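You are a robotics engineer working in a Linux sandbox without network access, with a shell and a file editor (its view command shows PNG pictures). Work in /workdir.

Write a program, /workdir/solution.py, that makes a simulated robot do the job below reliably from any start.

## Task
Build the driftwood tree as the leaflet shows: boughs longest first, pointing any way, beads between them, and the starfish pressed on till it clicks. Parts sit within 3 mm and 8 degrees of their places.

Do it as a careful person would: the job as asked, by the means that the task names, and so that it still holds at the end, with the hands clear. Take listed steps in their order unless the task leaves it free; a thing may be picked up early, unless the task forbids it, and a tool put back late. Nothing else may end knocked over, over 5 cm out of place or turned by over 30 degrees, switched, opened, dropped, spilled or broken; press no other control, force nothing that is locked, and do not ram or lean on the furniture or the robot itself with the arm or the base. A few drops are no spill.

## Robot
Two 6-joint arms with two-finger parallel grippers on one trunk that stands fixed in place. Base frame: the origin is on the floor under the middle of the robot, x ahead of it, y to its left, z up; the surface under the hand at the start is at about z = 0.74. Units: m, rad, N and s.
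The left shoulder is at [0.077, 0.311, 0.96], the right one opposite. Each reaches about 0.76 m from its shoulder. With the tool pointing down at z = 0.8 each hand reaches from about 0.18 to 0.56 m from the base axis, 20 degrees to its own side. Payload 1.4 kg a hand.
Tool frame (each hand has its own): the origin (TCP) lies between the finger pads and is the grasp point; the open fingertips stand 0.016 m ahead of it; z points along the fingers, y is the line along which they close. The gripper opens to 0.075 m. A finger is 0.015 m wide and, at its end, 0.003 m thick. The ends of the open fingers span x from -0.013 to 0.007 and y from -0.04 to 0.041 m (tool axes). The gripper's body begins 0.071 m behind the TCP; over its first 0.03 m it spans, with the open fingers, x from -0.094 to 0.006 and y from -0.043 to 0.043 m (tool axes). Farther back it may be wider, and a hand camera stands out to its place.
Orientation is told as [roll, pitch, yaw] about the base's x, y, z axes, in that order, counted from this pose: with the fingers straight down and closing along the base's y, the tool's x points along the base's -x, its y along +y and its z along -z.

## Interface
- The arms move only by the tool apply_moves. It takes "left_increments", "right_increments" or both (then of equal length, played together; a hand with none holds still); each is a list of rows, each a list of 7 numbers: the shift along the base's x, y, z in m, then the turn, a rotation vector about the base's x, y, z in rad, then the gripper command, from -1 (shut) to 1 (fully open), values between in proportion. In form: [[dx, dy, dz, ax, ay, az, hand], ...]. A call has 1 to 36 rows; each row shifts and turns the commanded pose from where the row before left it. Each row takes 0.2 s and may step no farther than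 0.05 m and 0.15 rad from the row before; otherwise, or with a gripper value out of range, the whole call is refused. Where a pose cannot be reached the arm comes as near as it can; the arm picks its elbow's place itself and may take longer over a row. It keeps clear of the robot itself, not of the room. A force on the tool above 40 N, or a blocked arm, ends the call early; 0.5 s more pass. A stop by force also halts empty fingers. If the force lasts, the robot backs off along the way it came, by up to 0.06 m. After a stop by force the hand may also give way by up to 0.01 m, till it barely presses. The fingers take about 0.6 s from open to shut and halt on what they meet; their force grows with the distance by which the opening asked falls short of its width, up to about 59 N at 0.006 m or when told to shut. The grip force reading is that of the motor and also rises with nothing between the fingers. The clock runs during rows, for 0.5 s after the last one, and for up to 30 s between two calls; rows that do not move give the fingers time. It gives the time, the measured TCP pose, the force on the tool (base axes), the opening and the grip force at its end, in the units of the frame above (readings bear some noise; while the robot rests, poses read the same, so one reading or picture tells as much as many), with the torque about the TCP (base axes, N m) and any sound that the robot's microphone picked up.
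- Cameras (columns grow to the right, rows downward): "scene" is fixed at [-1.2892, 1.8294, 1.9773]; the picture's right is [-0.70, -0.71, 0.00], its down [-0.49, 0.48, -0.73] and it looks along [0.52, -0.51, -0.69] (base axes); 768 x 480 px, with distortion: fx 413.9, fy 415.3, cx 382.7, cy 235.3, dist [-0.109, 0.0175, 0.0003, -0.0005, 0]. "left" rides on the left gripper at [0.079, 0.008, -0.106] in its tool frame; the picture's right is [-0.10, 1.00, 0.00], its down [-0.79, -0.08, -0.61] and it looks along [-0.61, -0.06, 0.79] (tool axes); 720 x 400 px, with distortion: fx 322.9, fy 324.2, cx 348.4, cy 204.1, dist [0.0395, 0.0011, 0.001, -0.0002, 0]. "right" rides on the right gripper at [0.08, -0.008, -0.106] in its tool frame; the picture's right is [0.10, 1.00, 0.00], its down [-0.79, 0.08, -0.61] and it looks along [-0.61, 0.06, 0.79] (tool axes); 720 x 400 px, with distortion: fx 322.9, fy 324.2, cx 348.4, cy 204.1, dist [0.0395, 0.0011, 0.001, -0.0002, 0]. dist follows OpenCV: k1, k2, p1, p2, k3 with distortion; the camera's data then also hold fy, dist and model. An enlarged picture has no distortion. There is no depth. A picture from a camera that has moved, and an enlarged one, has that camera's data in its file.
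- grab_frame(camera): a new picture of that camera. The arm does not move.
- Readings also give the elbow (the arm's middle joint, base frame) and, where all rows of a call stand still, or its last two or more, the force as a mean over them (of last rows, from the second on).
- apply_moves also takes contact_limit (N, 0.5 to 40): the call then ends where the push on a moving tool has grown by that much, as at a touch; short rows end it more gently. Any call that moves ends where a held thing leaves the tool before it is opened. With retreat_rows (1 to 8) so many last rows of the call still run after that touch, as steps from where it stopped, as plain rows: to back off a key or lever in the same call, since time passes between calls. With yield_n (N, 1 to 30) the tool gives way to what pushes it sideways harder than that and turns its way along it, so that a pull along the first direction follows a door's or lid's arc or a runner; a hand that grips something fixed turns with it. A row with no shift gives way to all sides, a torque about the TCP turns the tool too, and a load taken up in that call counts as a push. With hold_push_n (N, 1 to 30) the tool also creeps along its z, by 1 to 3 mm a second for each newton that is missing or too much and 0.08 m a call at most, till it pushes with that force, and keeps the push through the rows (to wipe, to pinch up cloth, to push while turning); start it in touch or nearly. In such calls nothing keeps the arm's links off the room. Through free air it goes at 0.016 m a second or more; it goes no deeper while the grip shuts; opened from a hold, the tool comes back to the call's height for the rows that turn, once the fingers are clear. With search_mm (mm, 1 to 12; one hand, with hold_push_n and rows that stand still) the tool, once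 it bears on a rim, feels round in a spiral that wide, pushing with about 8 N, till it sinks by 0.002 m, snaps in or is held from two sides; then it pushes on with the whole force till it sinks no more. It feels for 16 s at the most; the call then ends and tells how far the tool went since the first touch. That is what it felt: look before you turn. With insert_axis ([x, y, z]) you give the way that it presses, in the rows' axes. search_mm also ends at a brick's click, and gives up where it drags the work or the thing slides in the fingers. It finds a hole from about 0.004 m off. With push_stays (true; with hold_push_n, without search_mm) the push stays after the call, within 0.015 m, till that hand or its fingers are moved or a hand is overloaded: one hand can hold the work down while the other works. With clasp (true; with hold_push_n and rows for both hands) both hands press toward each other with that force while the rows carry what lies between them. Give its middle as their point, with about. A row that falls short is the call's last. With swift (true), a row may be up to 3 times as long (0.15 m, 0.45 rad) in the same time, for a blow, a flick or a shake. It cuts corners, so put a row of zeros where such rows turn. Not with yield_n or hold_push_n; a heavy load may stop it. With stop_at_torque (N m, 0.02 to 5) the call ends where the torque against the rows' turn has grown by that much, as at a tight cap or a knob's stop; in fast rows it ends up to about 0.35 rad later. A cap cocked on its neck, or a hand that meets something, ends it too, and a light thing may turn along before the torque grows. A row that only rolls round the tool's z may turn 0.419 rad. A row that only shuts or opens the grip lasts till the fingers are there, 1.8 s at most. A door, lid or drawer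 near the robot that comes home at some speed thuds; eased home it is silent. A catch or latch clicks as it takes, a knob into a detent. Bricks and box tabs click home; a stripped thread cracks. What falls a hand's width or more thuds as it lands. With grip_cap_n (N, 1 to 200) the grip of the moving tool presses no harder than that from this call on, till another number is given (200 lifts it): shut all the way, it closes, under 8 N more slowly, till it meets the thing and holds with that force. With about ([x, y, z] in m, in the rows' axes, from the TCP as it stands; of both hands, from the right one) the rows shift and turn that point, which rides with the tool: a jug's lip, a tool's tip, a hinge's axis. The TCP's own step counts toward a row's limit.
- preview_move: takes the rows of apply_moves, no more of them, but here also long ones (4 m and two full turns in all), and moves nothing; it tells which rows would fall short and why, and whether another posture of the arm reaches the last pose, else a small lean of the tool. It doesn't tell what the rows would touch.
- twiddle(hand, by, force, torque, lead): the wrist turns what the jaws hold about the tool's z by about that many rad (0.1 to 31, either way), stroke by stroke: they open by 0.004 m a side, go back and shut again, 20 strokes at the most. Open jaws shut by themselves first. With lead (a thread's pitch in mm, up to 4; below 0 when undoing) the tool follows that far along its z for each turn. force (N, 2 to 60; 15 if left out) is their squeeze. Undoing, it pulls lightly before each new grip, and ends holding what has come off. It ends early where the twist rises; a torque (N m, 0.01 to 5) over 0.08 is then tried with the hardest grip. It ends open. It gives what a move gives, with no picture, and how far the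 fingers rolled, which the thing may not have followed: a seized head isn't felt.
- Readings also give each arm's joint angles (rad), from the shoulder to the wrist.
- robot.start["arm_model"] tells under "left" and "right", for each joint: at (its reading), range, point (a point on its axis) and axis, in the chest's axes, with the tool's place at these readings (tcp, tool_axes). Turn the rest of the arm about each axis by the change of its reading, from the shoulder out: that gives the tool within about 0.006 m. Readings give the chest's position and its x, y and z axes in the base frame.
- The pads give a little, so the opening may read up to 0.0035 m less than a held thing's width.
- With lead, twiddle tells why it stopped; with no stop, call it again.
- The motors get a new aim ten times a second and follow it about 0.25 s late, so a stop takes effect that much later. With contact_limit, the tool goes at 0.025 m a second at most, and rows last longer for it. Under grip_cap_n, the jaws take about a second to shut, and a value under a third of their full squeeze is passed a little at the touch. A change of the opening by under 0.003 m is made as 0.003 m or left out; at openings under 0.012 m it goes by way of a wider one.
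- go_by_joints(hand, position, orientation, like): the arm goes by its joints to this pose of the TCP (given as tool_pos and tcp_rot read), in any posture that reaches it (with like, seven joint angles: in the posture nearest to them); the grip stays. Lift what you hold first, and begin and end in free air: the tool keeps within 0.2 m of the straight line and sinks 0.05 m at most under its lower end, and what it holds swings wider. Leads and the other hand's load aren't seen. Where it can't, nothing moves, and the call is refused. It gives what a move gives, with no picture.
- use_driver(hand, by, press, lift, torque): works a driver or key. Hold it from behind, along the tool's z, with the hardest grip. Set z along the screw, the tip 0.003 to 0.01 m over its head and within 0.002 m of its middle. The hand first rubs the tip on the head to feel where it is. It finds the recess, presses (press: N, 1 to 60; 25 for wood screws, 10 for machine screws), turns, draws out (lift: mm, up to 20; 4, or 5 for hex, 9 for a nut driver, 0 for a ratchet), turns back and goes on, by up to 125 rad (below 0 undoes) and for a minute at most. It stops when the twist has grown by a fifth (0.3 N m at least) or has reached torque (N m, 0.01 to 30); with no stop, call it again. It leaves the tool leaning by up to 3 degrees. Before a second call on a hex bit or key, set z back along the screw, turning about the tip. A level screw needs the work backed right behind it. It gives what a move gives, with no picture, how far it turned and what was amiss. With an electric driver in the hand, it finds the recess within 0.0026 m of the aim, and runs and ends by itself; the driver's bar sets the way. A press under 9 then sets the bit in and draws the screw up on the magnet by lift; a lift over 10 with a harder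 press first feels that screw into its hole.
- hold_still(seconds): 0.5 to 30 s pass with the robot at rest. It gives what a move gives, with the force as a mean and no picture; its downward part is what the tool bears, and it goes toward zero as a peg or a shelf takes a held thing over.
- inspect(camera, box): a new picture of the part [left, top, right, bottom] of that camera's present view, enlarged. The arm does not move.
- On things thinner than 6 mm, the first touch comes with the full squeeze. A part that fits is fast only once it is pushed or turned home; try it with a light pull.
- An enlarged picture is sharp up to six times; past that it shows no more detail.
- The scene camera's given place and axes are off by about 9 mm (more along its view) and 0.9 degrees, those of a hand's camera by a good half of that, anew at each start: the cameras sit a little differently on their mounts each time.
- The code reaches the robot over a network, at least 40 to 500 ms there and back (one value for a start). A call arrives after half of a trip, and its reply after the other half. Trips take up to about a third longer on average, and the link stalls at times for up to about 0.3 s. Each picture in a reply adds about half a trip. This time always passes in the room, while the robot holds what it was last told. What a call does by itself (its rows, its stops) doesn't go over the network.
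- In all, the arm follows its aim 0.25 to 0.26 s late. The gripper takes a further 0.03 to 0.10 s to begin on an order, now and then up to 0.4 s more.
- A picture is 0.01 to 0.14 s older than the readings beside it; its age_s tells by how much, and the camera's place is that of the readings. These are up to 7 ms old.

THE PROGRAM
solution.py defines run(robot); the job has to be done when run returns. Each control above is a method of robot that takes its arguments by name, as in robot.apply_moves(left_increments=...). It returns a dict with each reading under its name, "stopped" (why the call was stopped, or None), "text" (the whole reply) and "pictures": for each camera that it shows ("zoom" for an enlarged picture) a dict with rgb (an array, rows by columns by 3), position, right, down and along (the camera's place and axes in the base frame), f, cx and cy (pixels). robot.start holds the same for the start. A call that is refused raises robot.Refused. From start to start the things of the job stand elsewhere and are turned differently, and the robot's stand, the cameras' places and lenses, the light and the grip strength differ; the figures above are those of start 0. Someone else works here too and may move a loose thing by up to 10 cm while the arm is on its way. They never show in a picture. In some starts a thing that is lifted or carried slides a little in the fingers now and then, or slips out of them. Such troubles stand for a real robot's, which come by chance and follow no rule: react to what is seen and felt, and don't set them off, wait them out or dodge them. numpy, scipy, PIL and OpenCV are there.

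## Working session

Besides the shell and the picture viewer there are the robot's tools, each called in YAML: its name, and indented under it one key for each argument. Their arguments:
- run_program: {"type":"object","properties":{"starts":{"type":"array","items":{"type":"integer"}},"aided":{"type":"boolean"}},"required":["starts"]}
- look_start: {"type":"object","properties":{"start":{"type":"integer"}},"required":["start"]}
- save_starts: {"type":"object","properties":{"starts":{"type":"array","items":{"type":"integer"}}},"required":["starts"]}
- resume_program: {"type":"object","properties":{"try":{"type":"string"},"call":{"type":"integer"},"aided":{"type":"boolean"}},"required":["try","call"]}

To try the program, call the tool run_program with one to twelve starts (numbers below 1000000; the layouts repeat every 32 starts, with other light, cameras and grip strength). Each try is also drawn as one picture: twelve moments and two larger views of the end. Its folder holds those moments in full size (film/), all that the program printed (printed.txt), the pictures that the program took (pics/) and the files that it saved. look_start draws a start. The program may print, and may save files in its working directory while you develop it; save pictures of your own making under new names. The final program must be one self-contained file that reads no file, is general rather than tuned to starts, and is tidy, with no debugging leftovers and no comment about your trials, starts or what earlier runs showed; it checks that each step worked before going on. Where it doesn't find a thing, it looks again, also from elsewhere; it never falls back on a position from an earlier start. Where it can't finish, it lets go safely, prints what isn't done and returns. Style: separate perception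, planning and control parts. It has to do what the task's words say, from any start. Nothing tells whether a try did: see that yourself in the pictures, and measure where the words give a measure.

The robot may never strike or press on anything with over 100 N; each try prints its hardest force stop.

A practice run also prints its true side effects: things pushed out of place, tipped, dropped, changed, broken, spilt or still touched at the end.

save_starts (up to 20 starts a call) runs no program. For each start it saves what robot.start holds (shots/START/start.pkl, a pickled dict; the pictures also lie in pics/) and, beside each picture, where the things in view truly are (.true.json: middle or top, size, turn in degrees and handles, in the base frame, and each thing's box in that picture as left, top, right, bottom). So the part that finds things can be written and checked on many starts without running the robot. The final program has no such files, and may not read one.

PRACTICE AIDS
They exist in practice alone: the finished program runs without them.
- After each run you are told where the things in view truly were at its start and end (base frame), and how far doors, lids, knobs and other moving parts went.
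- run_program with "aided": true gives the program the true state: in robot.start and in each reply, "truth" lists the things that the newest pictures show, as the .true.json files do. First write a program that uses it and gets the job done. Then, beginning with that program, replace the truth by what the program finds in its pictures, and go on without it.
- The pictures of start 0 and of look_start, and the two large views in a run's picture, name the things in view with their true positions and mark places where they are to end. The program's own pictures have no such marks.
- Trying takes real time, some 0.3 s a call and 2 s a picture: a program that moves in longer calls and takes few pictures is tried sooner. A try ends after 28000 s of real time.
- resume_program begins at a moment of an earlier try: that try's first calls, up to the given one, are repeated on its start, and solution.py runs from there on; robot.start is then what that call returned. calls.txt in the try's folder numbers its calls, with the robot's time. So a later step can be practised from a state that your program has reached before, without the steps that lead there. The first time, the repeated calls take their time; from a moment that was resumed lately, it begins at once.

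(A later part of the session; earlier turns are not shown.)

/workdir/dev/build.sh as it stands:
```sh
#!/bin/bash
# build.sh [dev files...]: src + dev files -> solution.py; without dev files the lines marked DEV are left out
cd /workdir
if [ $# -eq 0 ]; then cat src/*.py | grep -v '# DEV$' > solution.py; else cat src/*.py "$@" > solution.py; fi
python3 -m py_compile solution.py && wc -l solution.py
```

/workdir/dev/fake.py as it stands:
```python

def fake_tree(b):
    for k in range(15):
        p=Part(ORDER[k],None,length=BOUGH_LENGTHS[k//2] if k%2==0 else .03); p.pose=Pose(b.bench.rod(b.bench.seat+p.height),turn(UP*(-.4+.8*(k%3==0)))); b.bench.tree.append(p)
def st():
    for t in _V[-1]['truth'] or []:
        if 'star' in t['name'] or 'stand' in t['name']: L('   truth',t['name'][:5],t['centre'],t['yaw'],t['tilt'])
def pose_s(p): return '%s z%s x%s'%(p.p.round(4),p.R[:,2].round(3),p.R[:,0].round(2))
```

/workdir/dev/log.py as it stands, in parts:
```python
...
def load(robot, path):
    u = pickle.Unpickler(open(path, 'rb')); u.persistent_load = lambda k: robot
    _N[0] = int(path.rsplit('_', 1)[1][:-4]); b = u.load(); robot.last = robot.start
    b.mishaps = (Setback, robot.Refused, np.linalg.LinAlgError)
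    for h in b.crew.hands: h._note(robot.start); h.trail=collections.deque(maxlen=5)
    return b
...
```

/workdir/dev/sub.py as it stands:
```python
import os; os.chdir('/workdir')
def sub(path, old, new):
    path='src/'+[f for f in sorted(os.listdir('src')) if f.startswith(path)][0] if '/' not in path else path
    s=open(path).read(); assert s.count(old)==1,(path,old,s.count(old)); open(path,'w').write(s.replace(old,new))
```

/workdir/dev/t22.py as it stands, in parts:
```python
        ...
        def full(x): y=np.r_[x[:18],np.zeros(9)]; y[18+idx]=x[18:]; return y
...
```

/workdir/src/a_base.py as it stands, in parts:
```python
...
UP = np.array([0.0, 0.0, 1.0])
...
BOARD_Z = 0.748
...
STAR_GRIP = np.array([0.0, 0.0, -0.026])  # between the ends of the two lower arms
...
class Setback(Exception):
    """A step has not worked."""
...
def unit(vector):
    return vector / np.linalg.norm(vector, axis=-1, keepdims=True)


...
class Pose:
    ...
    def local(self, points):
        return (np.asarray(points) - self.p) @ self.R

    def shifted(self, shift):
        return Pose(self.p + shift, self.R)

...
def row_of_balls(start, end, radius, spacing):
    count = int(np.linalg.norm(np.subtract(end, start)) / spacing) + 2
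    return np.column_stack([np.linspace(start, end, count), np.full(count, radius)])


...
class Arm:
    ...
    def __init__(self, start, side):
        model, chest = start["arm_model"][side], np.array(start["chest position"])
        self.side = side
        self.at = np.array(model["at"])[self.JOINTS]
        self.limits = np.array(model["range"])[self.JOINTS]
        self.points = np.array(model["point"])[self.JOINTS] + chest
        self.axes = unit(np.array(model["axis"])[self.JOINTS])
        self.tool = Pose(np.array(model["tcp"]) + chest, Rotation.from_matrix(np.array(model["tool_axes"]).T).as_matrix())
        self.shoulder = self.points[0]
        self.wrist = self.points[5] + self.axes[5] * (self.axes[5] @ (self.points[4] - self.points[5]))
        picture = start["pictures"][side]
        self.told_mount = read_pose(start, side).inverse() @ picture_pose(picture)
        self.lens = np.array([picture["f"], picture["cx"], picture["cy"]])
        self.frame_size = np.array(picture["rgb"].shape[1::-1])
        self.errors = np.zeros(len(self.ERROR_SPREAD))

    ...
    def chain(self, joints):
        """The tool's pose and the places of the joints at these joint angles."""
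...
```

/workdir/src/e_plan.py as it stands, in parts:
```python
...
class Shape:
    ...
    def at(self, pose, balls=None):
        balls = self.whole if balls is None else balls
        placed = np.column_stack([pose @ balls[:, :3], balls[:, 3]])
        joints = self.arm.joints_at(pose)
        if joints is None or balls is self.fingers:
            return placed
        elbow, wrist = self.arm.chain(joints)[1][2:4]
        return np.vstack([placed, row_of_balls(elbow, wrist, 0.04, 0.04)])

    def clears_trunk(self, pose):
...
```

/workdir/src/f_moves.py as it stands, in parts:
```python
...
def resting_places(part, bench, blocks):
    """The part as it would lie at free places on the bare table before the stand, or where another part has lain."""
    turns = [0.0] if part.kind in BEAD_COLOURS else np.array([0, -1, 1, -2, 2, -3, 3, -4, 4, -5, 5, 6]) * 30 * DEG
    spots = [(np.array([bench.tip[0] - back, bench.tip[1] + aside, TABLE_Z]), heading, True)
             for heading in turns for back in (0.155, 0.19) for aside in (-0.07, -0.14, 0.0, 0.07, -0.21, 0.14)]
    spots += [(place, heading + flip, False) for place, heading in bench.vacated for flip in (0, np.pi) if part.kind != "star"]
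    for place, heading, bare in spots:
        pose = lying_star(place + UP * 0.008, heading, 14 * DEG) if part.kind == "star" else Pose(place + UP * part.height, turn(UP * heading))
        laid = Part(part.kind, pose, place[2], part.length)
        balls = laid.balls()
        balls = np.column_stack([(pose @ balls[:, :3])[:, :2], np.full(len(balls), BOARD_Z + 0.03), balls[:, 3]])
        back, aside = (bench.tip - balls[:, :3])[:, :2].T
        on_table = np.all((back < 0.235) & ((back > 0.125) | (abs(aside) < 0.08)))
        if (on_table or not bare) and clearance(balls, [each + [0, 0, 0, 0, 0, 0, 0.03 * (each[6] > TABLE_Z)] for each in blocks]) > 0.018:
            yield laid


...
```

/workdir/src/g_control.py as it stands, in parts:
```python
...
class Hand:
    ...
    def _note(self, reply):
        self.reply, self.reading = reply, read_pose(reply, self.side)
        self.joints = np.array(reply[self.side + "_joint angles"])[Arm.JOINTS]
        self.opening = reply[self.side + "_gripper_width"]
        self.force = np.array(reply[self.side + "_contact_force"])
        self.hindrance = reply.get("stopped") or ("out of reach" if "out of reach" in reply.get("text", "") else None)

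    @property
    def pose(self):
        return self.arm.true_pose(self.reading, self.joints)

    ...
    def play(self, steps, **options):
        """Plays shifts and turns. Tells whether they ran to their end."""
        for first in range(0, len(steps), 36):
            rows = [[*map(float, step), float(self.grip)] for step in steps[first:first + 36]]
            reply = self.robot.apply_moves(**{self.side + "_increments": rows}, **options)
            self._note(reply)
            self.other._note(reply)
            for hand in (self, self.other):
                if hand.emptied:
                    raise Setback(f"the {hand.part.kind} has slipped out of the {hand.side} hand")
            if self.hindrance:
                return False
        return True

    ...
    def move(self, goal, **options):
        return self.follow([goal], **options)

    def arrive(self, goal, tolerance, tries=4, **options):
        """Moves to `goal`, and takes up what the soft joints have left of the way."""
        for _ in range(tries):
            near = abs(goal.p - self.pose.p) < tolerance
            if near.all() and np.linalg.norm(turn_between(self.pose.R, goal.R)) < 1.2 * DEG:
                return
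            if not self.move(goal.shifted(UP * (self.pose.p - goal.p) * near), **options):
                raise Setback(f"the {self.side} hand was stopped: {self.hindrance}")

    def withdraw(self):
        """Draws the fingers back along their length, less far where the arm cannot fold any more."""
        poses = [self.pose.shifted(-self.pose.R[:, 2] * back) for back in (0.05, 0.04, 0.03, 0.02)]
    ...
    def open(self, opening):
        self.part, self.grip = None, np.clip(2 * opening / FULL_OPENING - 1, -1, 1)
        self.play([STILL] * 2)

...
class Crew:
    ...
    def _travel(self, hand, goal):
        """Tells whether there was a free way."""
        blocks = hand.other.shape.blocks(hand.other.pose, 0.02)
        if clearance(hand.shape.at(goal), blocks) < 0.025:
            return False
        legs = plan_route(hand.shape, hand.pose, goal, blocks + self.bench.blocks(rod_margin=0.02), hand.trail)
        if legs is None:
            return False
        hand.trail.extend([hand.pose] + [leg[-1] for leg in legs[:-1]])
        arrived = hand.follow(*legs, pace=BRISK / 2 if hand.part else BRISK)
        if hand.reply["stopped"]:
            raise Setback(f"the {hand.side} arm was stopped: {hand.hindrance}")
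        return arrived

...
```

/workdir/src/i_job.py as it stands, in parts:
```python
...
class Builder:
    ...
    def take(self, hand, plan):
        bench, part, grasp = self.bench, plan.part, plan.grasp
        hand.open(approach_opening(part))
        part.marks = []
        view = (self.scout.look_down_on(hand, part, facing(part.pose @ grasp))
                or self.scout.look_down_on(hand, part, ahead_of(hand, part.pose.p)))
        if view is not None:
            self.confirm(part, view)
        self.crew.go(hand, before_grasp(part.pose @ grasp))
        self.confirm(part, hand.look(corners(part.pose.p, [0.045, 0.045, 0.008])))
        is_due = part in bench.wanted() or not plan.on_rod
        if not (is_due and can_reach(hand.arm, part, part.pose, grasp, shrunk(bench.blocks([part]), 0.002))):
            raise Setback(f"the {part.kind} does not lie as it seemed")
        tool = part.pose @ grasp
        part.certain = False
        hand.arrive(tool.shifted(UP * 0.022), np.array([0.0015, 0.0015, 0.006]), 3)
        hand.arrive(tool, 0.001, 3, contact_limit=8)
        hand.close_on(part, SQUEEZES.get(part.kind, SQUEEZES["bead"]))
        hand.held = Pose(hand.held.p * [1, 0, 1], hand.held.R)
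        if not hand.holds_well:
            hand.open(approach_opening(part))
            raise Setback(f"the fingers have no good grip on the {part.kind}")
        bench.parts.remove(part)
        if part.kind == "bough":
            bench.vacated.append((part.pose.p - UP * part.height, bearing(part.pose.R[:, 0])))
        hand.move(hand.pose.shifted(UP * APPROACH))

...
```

```bash
cd /workdir && cat src/h_scout.py; cat dev/dry.sh; cat dev/dry.py
```

```text
# ======================================================================================
# Looking about
# ======================================================================================

def outward(hand):
    return 1 if hand.side == "left" else -1


def ahead_of(hand, place):
    return bearing(place - hand.arm.shoulder)


class Scout:
    """Takes the hands' cameras to where they show what has to be known, and keeps the bench up to date."""

    def __init__(self, crew):
        self.crew, self.bench = crew, crew.bench

    def survey(self):
        """Looks over the table with both hands, and learns the arms' errors from what they see."""
        bench, calibration = self.bench, Calibration(self.crew.arms)
        for hand in self.crew.hands if bench.tip is not None else ():
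            self.crew.park(hand)
        for hand in self.crew.hands:
            views = self._overview(hand)
            calibration.fit_mount(hand.arm, views)
            for view in views:
                calibration.add(view)
        stone = find_stone(list(calibration.marks))
        if stone is None:
            raise Setback("the stand is not to be seen")
        bench.put_stand(stone)
        for hand in self.crew.hands:
            self._survey_side(hand, calibration)
        calibration.fit(calibration.arms, ((0.014, 0.06), (0.006, 0.0)))
        self._place_rod(calibration.rod_tips)
        star = find_star([view for view in calibration.marks if view.f < 1000], STAR_GLIMPSED)
        bench.parts = [] if star is None else [Part("star", star, floor_under(star))]
        for view, marks in sorted(calibration.marks.items(), key=lambda item: -item[0].f):
            bench.note(view, marks)
        for part in bench.parts[star is not None:]:
            part.find_floor()
        bench.parts = [part for part in bench.parts if part.kind == "star" or len(part.marks) > 1 and part.floor <= BOARD_Z]

    @staticmethod
    def _overview(hand):
        sense, views = outward(hand), []
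        for x, y, z, heading, pitch in ((0.25, 0.33, 1.02, 22, 6), (0.25, 0.22, 1.02, 0, 4), (0.28, 0.25, 1.05, -28, 14),
                                        (0.31, 0.3, 1.05, -4, 24), (0.27, 0.38, 1.03, 5, 12)):
            goal = Pose(np.array([x, sense * y, z]), tool_axes(sense * heading * DEG, pitch * DEG))
            hand.follow(joint_way(hand.arm, hand.pose, goal), pace=BRISK)
            views.append(hand.look())
        return views

    def _survey_side(self, hand, calibration):
        sense, bench = outward(hand), self.bench
        places = [mark.place() for marks in calibration.marks.values() for mark in marks]
        own, opposite = (np.median([place for place in places if way * (place - bench.tip)[1] > 0]
                                   or [np.array([bench.tip[0], bench.tip[1] + way * 0.22, BOARD_Z])], 0) for way in (sense, -sense))
        for x, y, heading, elevation, distance in ((-0.05, 0, 0, 70, 0.29), (0.03, 0.04, -25, 52, 0.27), (0.06, 0, 0, 50, 0.24),
                                                   (0.03, -0.03, 28, 50, 0.27), (-0.02, 0, 0, 30, 0.22), (-0.07, -0.1, -35, 50, 0.27)):
            calibration.add(self.crew.look_at(hand, own + [x, sense * y, 0], [0.12, 0.16, 0.005], sense * heading * DEG, elevation * DEG, distance))
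        calibration.fit([hand.arm], ((0.014, 0.06), (0.008, 0.02)))
        stone = find_stone([view for view in calibration.marks if view.arm is hand.arm])
        if stone is not None:
            bench.put_stand(stone)
        target = opposite + [-0.03, sense * 0.04, 0]
        for elevation, distance in ((52, 0.27), (32, 0.22)):
            calibration.add(self.crew.look_at(hand, target, [0.11, 0.13, 0.005], ahead_of(hand, target), elevation * DEG, distance))
        calibration.rod_tips += self._rod_tip_marks(hand)
        calibration.fit([hand.arm], ((0.01, 0.03), (0.008, 0.0)))
        self.crew.park(hand)

    # ---- loose parts ----

    def sight(self, part, view):
        """Updates a part from a close view, and tells whether that shows it."""
        if view is not None and part.kind == "star":
            return part.refit(view)
        return view is not None and part in self.bench.note(view, find_marks(view, part.pose.p, (0.14, 0.14)))

    def look_down_on(self, hand, part, heading, elevation=58 * DEG):
        half = part.length / 2 + 0.03 if part.kind == "bough" else 0.06
        return self.crew.look_at(hand, part.pose.p, [half, half, 0.005], heading, elevation, 0.2)

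    def examine(self, part):
        """Looks at a part from several sides till its place is certain, and forgets it if it is not there."""
        for hand in self.crew.nearest_first(part.pose.p):
            views = (self.look_down_on(hand, part, ahead_of(hand, part.pose.p) + swing * DEG, elevation * DEG)
                     for swing, elevation in ((0, 58), (-30, 36), (30, 36), (-65, 40), (65, 40)))
            (self._place_star if part.kind == "star" else self._place_hole)(part, filter(None, views))
            if part.certain:
                return
        self.bench.parts.remove(part)

    @staticmethod
    def _place_star(part, views):
        pose = find_star(list(itertools.islice(views, 3)), STAR_SHOWN, part.pose.p, (0.07, 0.07))
        part.certain = pose is not None
        if part.certain:
            part.pose, part.floor = pose, floor_under(pose)

    def _place_hole(self, part, views):
        part.marks = []
        for count, view in enumerate(views, 1):
            self.sight(part, view)
            part.find_floor()
            if count >= 3 and part.certain or count >= 2 and not part.marks:
                return

    def search(self, hint, found):
        """Looks over the table from `hint` outward till `found` tells that it is enough."""
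        grid = [WORK_MIDDLE + [x, y, 0] for x in (-0.15, 0.0, 0.15) for y in np.arange(-3, 4) * 0.17]
        spots = [np.array([*hint[:2], BOARD_Z])] + sorted(grid, key=lambda spot: np.linalg.norm((spot - hint)[:2]))
        tours = [(index + 4 * rank, spot, rank) for index, spot in enumerate(spots) for rank in (0, 1, 2)]
        for _, spot, rank in sorted(tours, key=lambda tour: tour[0]):
            hands = self.crew.nearest_first(spot)
            hand = hands[-1] if rank == 1 and np.linalg.norm((spot - hands[-1].arm.shoulder)[:2]) < 0.68 else hands[0]
            heading = ahead_of(hand, spot) + outward(hand) * (0, -20, 35)[rank] * DEG
            view = self.crew.look_at(hand, spot, [0.13, 0.15, 0.005], heading, (62, 50, 45)[rank] * DEG, 0.26)
            if view is None:
                continue
            shown = self.bench.note(view, find_marks(view, spot, (0.2, 0.22)))
            star = find_star([view], STAR_GLIMPSED, spot, (0.2, 0.22)) if self.bench.next_kind == "star" else None
            if star is not None:
                shown.append(Part("star", star, floor_under(star)))
                self.bench.parts.append(shown[-1])
            for part in shown:
                if not part.certain:
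                    self.examine(part)
            if found():
                return True
        return False

    # ---- the rod ----

    def _rod_tip_marks(self, hand):
        tip, marks = self.bench.tip, []
        for swing, elevation in ((-45, 22), (-30, -22), (25, -22)):
            view = self.crew.look_at(hand, tip, [0.045] * 3, ahead_of(hand, tip) + outward(hand) * swing * DEG, elevation * DEG, 0.24)
            pixel = view and find_rod_tip(view, tip, 0.035, self.bench.bare_shaft)
            if pixel is not None:
                marks.append(Mark(view, pixel, "rod"))
        return marks

    def _place_rod(self, marks):
        tip = agreed_rod_tip(marks)
        'L' in globals() and L('rod', tip, [round(mark.miss(tip) * 1e3, 1) for mark in marks if tip is not None])  # DEV
        if tip is None:
            raise Setback("the rod is not to be seen")
        self.bench.put_stand(tip)
        self.bench.tip_certain = True

    def locate_rod(self):
        """Finds the stand anew, for it may have been moved."""
        views, place = [], self.bench.rod(STONE_Z)
        for hand in self.crew.hands:
            views.append(self.crew.look_at(hand, place, [0.2, 0.22, 0.005], ahead_of(hand, place), 55 * DEG, 0.38))
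            self.crew.park(hand)
        stone = find_stone(list(filter(None, views))) if any(views) else None
        if stone is not None and np.linalg.norm((stone - place)[:2]) > 0.025:
            self.bench.put_stand(stone)
        self._place_rod([mark for hand in self.crew.hands for mark in self._rod_tip_marks(hand)])

    def star_on_rod(self, hand, star):
        """Tells whether a view shows the starfish on the rod, and then refines its pose."""
        view = self.crew.look_at(hand, star.pose.p, [0.05] * 3, ahead_of(hand, star.pose.p), -20 * DEG, 0.22)
        pose = view and find_upright_star(view, star.pose)
        star.pose = pose or star.pose
        return pose is not None

    def stack_reaches(self, hand, expected, tolerance):
        """Whether the parts on the rod are seen to reach up to this height."""
        tip = self.bench.tip
        low = min(expected + 0.008, tip[2] - ROD_CONE - 0.008)
        high = min(expected + 0.04, tip[2] - ROD_CONE)
        grain = bearing([part for part in self.bench.tree if part.kind == "bough"][-1].pose.R[:, 0])
        ways = [(eye, ahead_of(eye, tip) + swing * DEG) for eye in (hand, hand.other) for swing in (0, 25, -25, 45, -45)]
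        votes = []
        for eye, heading in sorted(ways, key=lambda way: abs(np.sin(way[1] - grain)) < 0.55):
            view = self.crew.look_at(eye, self.bench.rod(expected + 0.005), [0.025, 0.025, 0.035], heading, 28 * DEG, 0.22)
            sight = view and RodSight(view, tip, low, high, 0.012)
            if sight and sight.found:
                top = sight.foot(expected - 0.028)
                L('stack', len(self.bench.tree), round((top - expected) * 1e3, 1)); tr()  # DEV
                votes.append(top > expected - tolerance)
                if votes in ([True], [False, False]) or len(votes) == 3:
                    break
        return bool(votes) and votes[-1]

    @staticmethod
    def gauge_lean(hand):
        """Learns from a hand's own camera how the starfish has turned in its fingers."""
        guess = hand.pose @ hand.held
        pose, score = StarFit([hand.look(corners(guess.p, [0.042] * 3))]).near(guess)
        L('  lean %.2f' % score, turn_between(guess.R, pose.R) @ guess.R / DEG, pose.R[2, :2] / DEG); tr()  # DEV
        if score > STAR_SHOWN:
            hand.held = Pose.placing(UP * SOCKET_MOUTH, hand.mouth, hand.pose.R.T @ pose.R)

    def _gauge(self, hand):
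        """What the other hand sees, from below, of the rod's tip and of the hole over it: directions,
        with how far along them the hole is from where it is thought to be. None unless both show."""
        tip, watcher = self.bench.tip, hand.other
        way = hand.pose @ hand.mouth - tip
        view = watcher.look(np.vstack([corners(tip, [0.025] * 3), corners(hand.pose @ hand.held.p, [hand.part.height] * 3)]))
        tip_pixel = find_rod_tip(view, tip, 0.02, self.bench.bare_shaft)
        if tip_pixel is None:
            return None
        seen_tip = view.on_plane(tip_pixel, tip, view.rays(tip_pixel))
        pixel = find_slanted_hole(view, seen_tip + way, 0.016)
        if pixel is None:
            return None
        right = unit(np.cross(view.rays(pixel), UP))
        measures = [(axis, axis @ (view.camera.p - seen_tip - way)) for axis in (right, 0.6 * np.cross(right, view.rays(pixel)))]
        _V[-1]['dots']=[(pixel,(0,0,255)),(tip_pixel,(255,0,0))]; L('  gauge',watcher.side,'hd %.0f'%(bearing(view.rays(pixel))/DEG),'tip off',((seen_tip-tip)*1e3).round(1),'way',(way*1e3).round(1),'m %.1f %.1f'%(measures[0][1]*1e3,measures[1][1]*1e3/.6))  # DEV
        return measures

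    def gauge(self, hand):
        """Learns from two sides where the hole of the part that hovers over the rod is."""
        watcher, sightings = hand.other, []
        posts = watch_posts(watcher.arm, self.bench.tip, self.bench.blocks(rod_margin=0.02) + hand.shape.blocks(hand.pose, 0.05))
        posts = sorted(posts, key=lambda post: abs(abs(wrap(facing(post) - facing(hand.pose))) - 85 * DEG))[:8]
        posts.sort(key=facing)
        if posts and np.linalg.norm(posts[-1].p - watcher.pose.p) < np.linalg.norm(posts[0].p - watcher.pose.p):
            posts.reverse()
        for index in (0, -1, 1, -2, 2, -3, 3, -4)[:len(posts)]:
            if np.linalg.norm(posts[index].p - watcher.pose.p) > 0.02 and not self.crew.reach(watcher, posts[index]):
                continue
            sighting = self._gauge(hand)
            if sighting is None:
                continue
            for earlier in sightings:
                error = solve_offset(earlier + sighting)
                if error is not None:
                    hand.held = hand.held.shifted(error @ hand.pose.R)
                    return
            sightings.append(sighting)
        self.bench.tip_certain = False
        raise Setback(f"the {hand.part.kind}'s hole and the rod are not to be seen together")
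#!/bin/bash
# dry.sh from to
cd /workdir; export OMP_NUM_THREADS=1
python3 dev/dry.py "range($1,$2,2)" > /tmp/a.txt 2>&1 &  python3 dev/dry.py "range($1+1,$2,2)" > /tmp/b.txt 2>&1; wait; cat /tmp/a.txt /tmp/b.txt | sort -n | cut -c1-${W:-170}
"""kinematic dry run of the whole job; usage: dry.py "range(..)" (seed%20 = layout; seeds>=20 are shuffled and disturbed)"""
exec(open('/workdir/dev/p1.py').read().split("def sim")[0])
import types, collections
VERB=len(sys.argv)>2; LOG=[]
def L(*a):
    if VERB: print(*a)
def tr(): pass
def inventory(b): pass
def save(b): pass
class R:
    class Refused(Exception): pass
def _init(s,robot,side):
    s.robot,s.side=robot,side; s.arm=Arm(robot.start,side); s.other=None; s.part=s.held=None; s.opening=.075; s._p=rest_pose(side); s.hindrance=None; s.trail=collections.deque(maxlen=5); s.reply={"stopped":None}
Hand.__init__=_init; Hand.pose=property(lambda s:s._p)
N=collections.Counter()
def _follow(s,*legs,**k): s._p=legs[-1][-1].shifted(rnd.normal(0,.0004,3)); N['mv']+=1; return True
Hand.follow=_follow
def _open(s,o): s.part=None; s.opening=o
def _close(s,part,f): s.part,s.held,s.opening=part,s.pose.inverse()@part.pose,.038 if part.kind=='star' else .022
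Hand.open=_open; Hand.close_on=_close; Hand.press=lambda s,f:(True,True)
class Vw:
    def __init__(s,h): s.camera=h.pose@h.arm.mount
def _look(s,points=None): N['pic']+=1; s.last=Vw(s); return s.last
Hand.look=_look
_la=Crew.look_at
def _lat(s,hand,*a):
    v=_la(s,hand,*a)
    if v is None: LOG.append('noview:'+sys._getframe(1).f_code.co_name[:9]+':'+sys._getframe(2).f_code.co_name[:6])
    return v
Crew.look_at=_lat
_tv=Crew._travel
def _trav(s,hand,goal):
    blocks=hand.other.shape.blocks(hand.other.pose,0.02); p0=hand.pose
    ok=_tv(s,hand,goal)
    if not ok and clearance(hand.shape.at(goal),blocks)>=.025:
        LOG.append('route%d%s'%(len(s.bench.tree),hand.side[0])); FAILS.append((hand.shape,p0,goal,blocks+s.bench.blocks(rod_margin=.02)))
    return ok
Crew._travel=_trav; FAILS=[]
Scout.sight=lambda s,part,view: view is not None
def _pl(*a):
    part,views=a[-2:]; part.certain=len(list(itertools.islice(views,3)))>1
    if part.kind=='star' and getattr(part,'moved',0): part.pose=lying_star(np.array([*part.pose.p[:2],.7475]),bearing(part.pose.R[:,2]),14*DEG); part.floor=TABLE_Z
Scout._place_hole=_pl; Scout._place_star=staticmethod(_pl)
Scout.search=lambda s,h,f: False
def _g(s,hand):
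    ray=unit(s.bench.tip-hand.other.look().camera.p); right=unit(np.cross(ray,UP)); N['gauge']+=1; RAYS.append(bearing(ray))
    return [(right,0),(.6*np.cross(right,ray),0)]
def _gl(hand):
    N['lean']+=1; g=hand.pose@hand.held
    if N['lean']>1: LOG.append('lean%.0f'%(np.arccos(min(g.R[2,2],1))/DEG))
    else: hand.held=Pose.placing(UP*SOCKET_MOUTH,hand.mouth,hand.held.R@turn(np.array([rnd.choice([-5,5]),rnd.choice([-3,3]),0])*DEG))
Scout.gauge_lean=staticmethod(_gl)
RAYS=[]; _ga=Scout.gauge
def _gau(s,hand):
    RAYS.clear(); _ga(s,hand); sp=np.ptp(RAYS)/DEG
    if sp<45: LOG.append('span%d%s:%.0f'%(len(s.bench.tree),hand.side[0],sp))
Scout.gauge=_gau
Scout._gauge=_g
class RodSight:
    found=True
    def __init__(s,*a): pass
    def foot(s,low): return low+.028
find_upright_star=lambda v,g:g
Scout.locate_rod=lambda s: setattr(s.bench,'tip_certain',True)
def free_at(b,part,pose):
    q=replace(part,pose=pose); balls=q.balls(); balls=np.column_stack([(pose@balls[:,:3])[:,:2],np.full(len(balls),.755),balls[:,3]])
    return clearance(balls,b.blocks([part])[2:4]+[x for p in b.parts if p is not part for x in p.blocks()])>.002 and balls[:,0].min()>.24
def shove(b,part,far,spin):
    for _ in range(30):
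        d=level(rnd.uniform(0,7))*rnd.uniform(.3,1)*far; pose=Pose(part.pose.p+d,turn(UP*rnd.uniform(-spin,spin))@part.pose.R)
        if free_at(b,part,pose): part.pose=pose; LOG.append('<%s %s>'%(part.kind,(pose.p-b.tip)[:2].round(2))) if far>.05 else 0; return
def dry(seed):
    global rnd
    rnd=np.random.default_rng(seed); s=seed%20; arms,b,B=lay(s); r=R(); r.start=pickle.load(open(f'/workdir/shots/{s}/start.pkl','rb')); LOG.clear(); N.clear()
    bl=Builder(r); bl.bench.__dict__.update(b.__dict__); b=bl.bench; b.tip_certain=bl.surveyed=True
    b.wanted=lambda: [p for p in b.parts if p is B[len(b.tree)//2]] if len(b.tree)%2==0 else [p for p in b.parts if p.kind==b.next_kind]
    when=-1
    if seed>=20:
        shove(b,[p for p in b.parts if p.kind=='star'][0],.025,np.pi); when=rnd.integers(0,32)
    ch=bl.choose
    def choose():
        nonlocal when
        if len(b.tree)==when: when=-1; shove(b,b.parts[rnd.integers(len(b.parts))],.1,.5)
        p=ch()
        p.part.moved=not p.on_rod
        if not p.on_rod: LOG.append('(relay %s@%d%s)'%(p.part.kind,len(b.tree),' ROT' if p.part.kind=='star' and abs(p.grasp.R[2,1])>.3 else ''))
        return p
    bl.choose=choose
    def attempt(a):
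        try: a()
        except Setback as e: LOG.append('!%d %s'%(len(b.tree),str(e)[-28:]))
    bl.attempt=attempt; t0=time.time(); bl.build(); bl.clear_away()
    o=[k if len(g)==1 else '%s*%d'%(k,len(g)) for k,g in ((k,list(g)) for k,g in itertools.groupby(LOG))]
    print(seed,'OK' if bl.clicked else 'FAIL',N['gauge'],'%.0fs'%(time.time()-t0),' '.join(o)[:200],flush=True)
    return bl
if __name__=='__main__':
    for seed in eval(sys.argv[1]): dry(seed)
```

```bash
cd /workdir && cat dev/p1.py | head -30; ls shots/3 shots/3/pics; cat shots/3/pics/*right.true.json | head -c 1500
```

```text
exec(open('/workdir/dev/ld.py').read())
import time
LAY=pickle.load(open('/workdir/dev/lay.pkl','rb'))
def lay(s):
    st=pickle.load(open(f'/workdir/shots/{s}/start.pkl','rb')); arms=[Arm(st,k) for k in SIDES]; P=[]
    for t in LAY[s]:
        c=np.array(t['centre']); k=t['name']
        if 'star' in k:
            hd=(t['yaw']-90)*DEG; fl=.748 if c[2]>.7535 else .74; p=lying_star(c+[0,0,.003],hd,(t['tilt']-90)*DEG); P.append(Part('star',Pose(p.p,p.R@turn([0,0,(10 if t['tilt']>100 else 17)*DEG])),fl))
        elif 'bough' in k: P.append(Part('bough',Pose(c+[0,0,.007],turn([0,0,t['yaw']*DEG])),length=t['size'][0]))
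        else: P.append(Part(k.split()[0],Pose(c+[0,0,.006],np.eye(3))))
    B=sorted([p for p in P if p.kind=='bough'],key=lambda p:-p.length); m=(B[-1].pose.p+B[-2].pose.p)/2
    b=Bench(); b.tip=np.array([m[0]-.093,m[1],ROD_TOP]); b.parts=P
    return arms,b,B
def sim(arms,b,B):
    o=[]; b.wanted=lambda: [B[len(b.tree)//2]] if len(b.tree)%2==0 else [p for p in b.parts if p.kind==b.next_kind]
    while len(b.tree)<16 and len(o)<24:
        pl=plan_next(arms,b)
        if not pl: return o+['--',b.next_kind]
        part=pl.part
        if part.kind=='bough': b.vacated.append((part.pose.p-UP*part.height,bearing(part.pose.R[:,0])))
        part.pose=pl.goal
        if pl.on_rod: b.parts.remove(part); b.tree.append(part); o.append(pl.arm.side[0].upper())
        else: part.floor=TABLE_Z if part.kind=='star' else pl.goal.p[2]-part.height; o.append('(%s %s %s %.0f)'%(part.kind,pl.arm.side[0],(pl.goal.p-b.tip)[:2].round(2),bearing(pl.goal.R[:,2 if part.kind=='star' else 0])/DEG))
    return o+['' if len(b.tree)==16 else 'LOOP']
if __name__=='__main__':
  for s in eval(sys.argv[1]):
    arms,b,B=lay(s); t0=time.time(); o=sim(arms,b,B)
    print(s,b.tip[:2].round(2),''.join(o),'%.0fs'%(time.time()-t0))
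shots/3:
pics
start.pkl

shots/3/pics:
000_left.json
000_left.png
000_left.true.json
000_right.json
000_right.png
000_right.true.json
000_scene.json
000_scene.png
000_scene.true.json
{"time_s": 0.0, "things": [{"name": "driftwood bough", "centre": [0.498, -0.188, 0.755], "size": [0.2, 0.027, 0.014], "yaw": 3.0, "tilt": 0, "foot_top_z": [0.748, 0.762], "box": [248, 139, 277, 251]}, {"name": "teal glass bead", "centre": [0.432, 0.313, 0.754], "size": [0.024, 0.024, 0.012], "yaw": -111.0, "tilt": 0, "foot_top_z": [0.748, 0.76], "box": [613, 197, 639, 215]}, {"name": "driftwood bough", "centre": [0.499, 0.474, 0.755], "size": [0.181, 0.025, 0.014], "yaw": -23.0, "tilt": 0, "foot_top_z": [0.748, 0.762], "box": [634, 230, 732, 287]}, {"name": "teal glass bead", "centre": [0.423, -0.131, 0.754], "size": [0.024, 0.024, 0.012], "yaw": -89.0, "tilt": 0, "foot_top_z": [0.748, 0.76], "box": [295, 153, 314, 172]}, {"name": "driftwood bough", "centre": [0.483, 0.356, 0.755], "size": [0.162, 0.024, 0.014], "yaw": -20.0, "tilt": 0, "foot_top_z": [0.748, 0.762], "box": [576, 193, 698, 270]}, {"name": "teal glass bead", "centre": [0.394, 0.452, 0.754], "size": [0.024, 0.024, 0.012], "yaw": -111.0, "tilt": 0, "foot_top_z": [0.748, 0.76]}, {"name": "driftwood bough", "centre": [0.533, -0.072, 0.755], "size": [0.143, 0.026, 0.014], "yaw": 3.0, "tilt": 0, "foot_top_z": [0.748, 0.762], "box": [332, 189, 349, 261]}, {"name": "green glass bead", "centre": [0.412, -0.073, 0.754], "size": [0.024, 0.024, 0.012], "yaw": -89.0, "tilt": 0, "foot_top_z": [0.748, 0.76], "box": [340, 151, 359, 171]}, {"name": "driftwood bough", "centre": [0.543, -0.129, 0.755], "size": [0.124, 0.025, 0.01
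```

```bash
cd /workdir && cat > dev/t56.py <<'E'
import json,glob,numpy as np,pickle
LAY=pickle.load(open('/workdir/dev/lay.pkl','rb'))
def T(s):
    o={}
    for f in glob.glob(f'/workdir/shots/{s}/pics/*.true.json'):
        for t in json.load(open(f))['things']: o[t['name']]=t
    return o
print(set(k for s in range(20) for k in T(s)))
for s in range(20):
    B=sorted([t for t in LAY[s] if 'bough' in t['name']],key=lambda t:t['size'][0]); c=(np.array(B[0]['centre'])+B[1]['centre'])[:2]/2-[.093,0]
    o=[]
    for n,t in sorted(T(s).items()):
        if 'board' in n:
            a=np.radians(t['yaw']); R=np.array([[np.cos(a),-np.sin(a)],[np.sin(a),np.cos(a)]]); z=np.array(t['size'][:2])/2
            P=np.array([[i,j] for i in(-1,1) for j in(-1,1)])*z@R.T+t['centre'][:2]-c
            P=P[np.argsort(P[:,0])[:2]]
            o.append((n[:5],P.round(3).tolist()))
    print(s,c.round(3),o)
E
python3 dev/t56.py | cut -c1-200
```

```text
{'green glass bead', 'teal glass bead', 'white glass bead', 'driftwood bough', 'starfish topper'}
0 [0.494 0.139] []
1 [0.449 0.064] []
2 [ 0.506 -0.004] []
3 [0.438 0.136] []
4 [0.456 0.084] []
5 [0.498 0.033] []
6 [0.48  0.139] []
7 [0.474 0.044] []
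8 [0.43  0.046] []
9 [0.428 0.186] []
10 [0.496 0.14 ] []
11 [0.39  0.194] []
12 [0.476 0.092] []
13 [0.438 0.04 ] []
14 [0.401 0.207] []
15 [0.447 0.09 ] []
16 [0.5   0.136] []
17 [0.488 0.042] []
18 [0.503 0.057] []
19 [0.484 0.086] []
```

```bash
cd /workdir && python3 - <<'E'
exec(open('/workdir/dev/sub.py').read())
sub('e_','''        elbow, wrist = self.arm.chain(joints)[1][2:4]
        return np.vstack([placed, row_of_balls(elbow, wrist, 0.04, 0.04)])
''','''        elbow, wrist, motor = self.arm.chain(joints)[1][2:5]
        outward = unit(motor - pose @ self.arm.wrist_in_tool)
        return np.vstack([placed, row_of_balls(elbow, wrist, 0.04, 0.04), row_of_balls(motor, motor + 0.028 * outward, 0.036, 0.03)])
''')
sub('a_','''        picture = start["pictures"][side]
''','''        self.wrist_in_tool = self.tool.local(self.wrist)
        picture = start["pictures"][side]
''')
sub('f_','''        balls = laid.balls()
        balls = np.column_stack([(pose @ balls[:, :3])[:, :2], np.full(len(balls), BOARD_Z + 0.03), balls[:, 3]])
        back, aside = (bench.tip - balls[:, :3])[:, :2].T
        on_table = np.all((back < 0.235) & ((back > 0.125) | (abs(aside) < 0.08)))
''','''        balls = laid.balls()
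        balls = np.column_stack([(pose @ balls[:, :3])[:, :2], np.full(len(balls), BOARD_Z + 0.03), balls[:, 3]])
        fingers = [pose @ (STAR_GRIP + [0, y, 0]) for y in (-0.036, 0.036) if part.kind == "star"]
        back, aside = (bench.tip - np.vstack([balls[:, :3], *fingers]))[:, :2].T
        on_table = np.all((back < 0.235) & ((back > 0.125) | (abs(aside) < 0.08)))
''')
sub('i_','''        hand.arrive(tool, 0.001, 3, contact_limit=8)
''','''        hand.arrive(tool, 0.001, 3, leeway=0.004, contact_limit=8)
''')
sub('g_','''    def arrive(self, goal, tolerance, tries=4, **options):
        """Moves to `goal`, and takes up what the soft joints have left of the way."""''','''    def arrive(self, goal, tolerance, tries=4, leeway=0.0, **options):
        """Moves to `goal`, and takes up what the soft joints have left of the way. It may be stopped within `leeway` of it."""''')
sub('g_','''            if not self.move(goal.shifted(UP * (self.pose.p - goal.p) * near), **options):
                raise Setback(f"the {self.side} hand was stopped: {self.hindrance}")
''','''            if not self.move(goal.shifted(UP * (self.pose.p - goal.p) * near), **options):
                if np.linalg.norm(goal.p - self.pose.p) < leeway:
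                    return
                raise Setback(f"the {self.side} hand was stopped on its way")
''')
sub('g_','''            raise Setback(f"the {hand.side} arm was stopped: {hand.hindrance}")''','''            raise Setback(f"the {hand.side} arm was stopped on its way")''')
sub('g_','''        self.hindrance = reply.get("stopped") or ("out of reach" if "out of reach" in reply.get("text", "") else None)
''','''        self.is_hindered = bool(reply.get("stopped")) or "out of reach" in reply.get("text", "")
''')
sub('g_','if self.hindrance:','if self.is_hindered:')
E
grep -n hindrance src/*.py; (time timeout 560 dev/dry.sh 0 20) 2>&1 | tail -26
```

```text
0 OK 34 32s (relay star@15) lean0
1 OK 34 34s (relay star@15) lean0
2 OK 34 31s (relay star@15) lean0
3 OK 34 35s (relay star@15) lean0
4 OK 34 32s lean0
5 OK 34 30s lean0
6 OK 34 30s lean0
7 OK 34 32s lean0
8 OK 36 34s lean0
9 OK 34 34s lean0
10 OK 34 35s (relay bough@8) lean0
11 OK 34 41s (relay star@8)*2 lean0
12 OK 34 31s (relay star@15) lean0
13 OK 36 36s lean0
14 OK 34 37s (relay star@15) lean0
15 OK 34 31s lean0
16 OK 34 35s (relay bough@8) (relay bough@14) noview:look_down:take lean0
17 OK 34 30s lean0
18 OK 34 28s lean0
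19 OK 34 33s (relay star@0)*2 (relay star@15) lean0

real	5m36.592s
user	10m54.996s
sys	0m0.161s
```

```bash
cd /workdir && dev/build.sh dev/fake.py dev/log.py && cp solution.py dev/sol_045.py
```

```text
2255 solution.py
```

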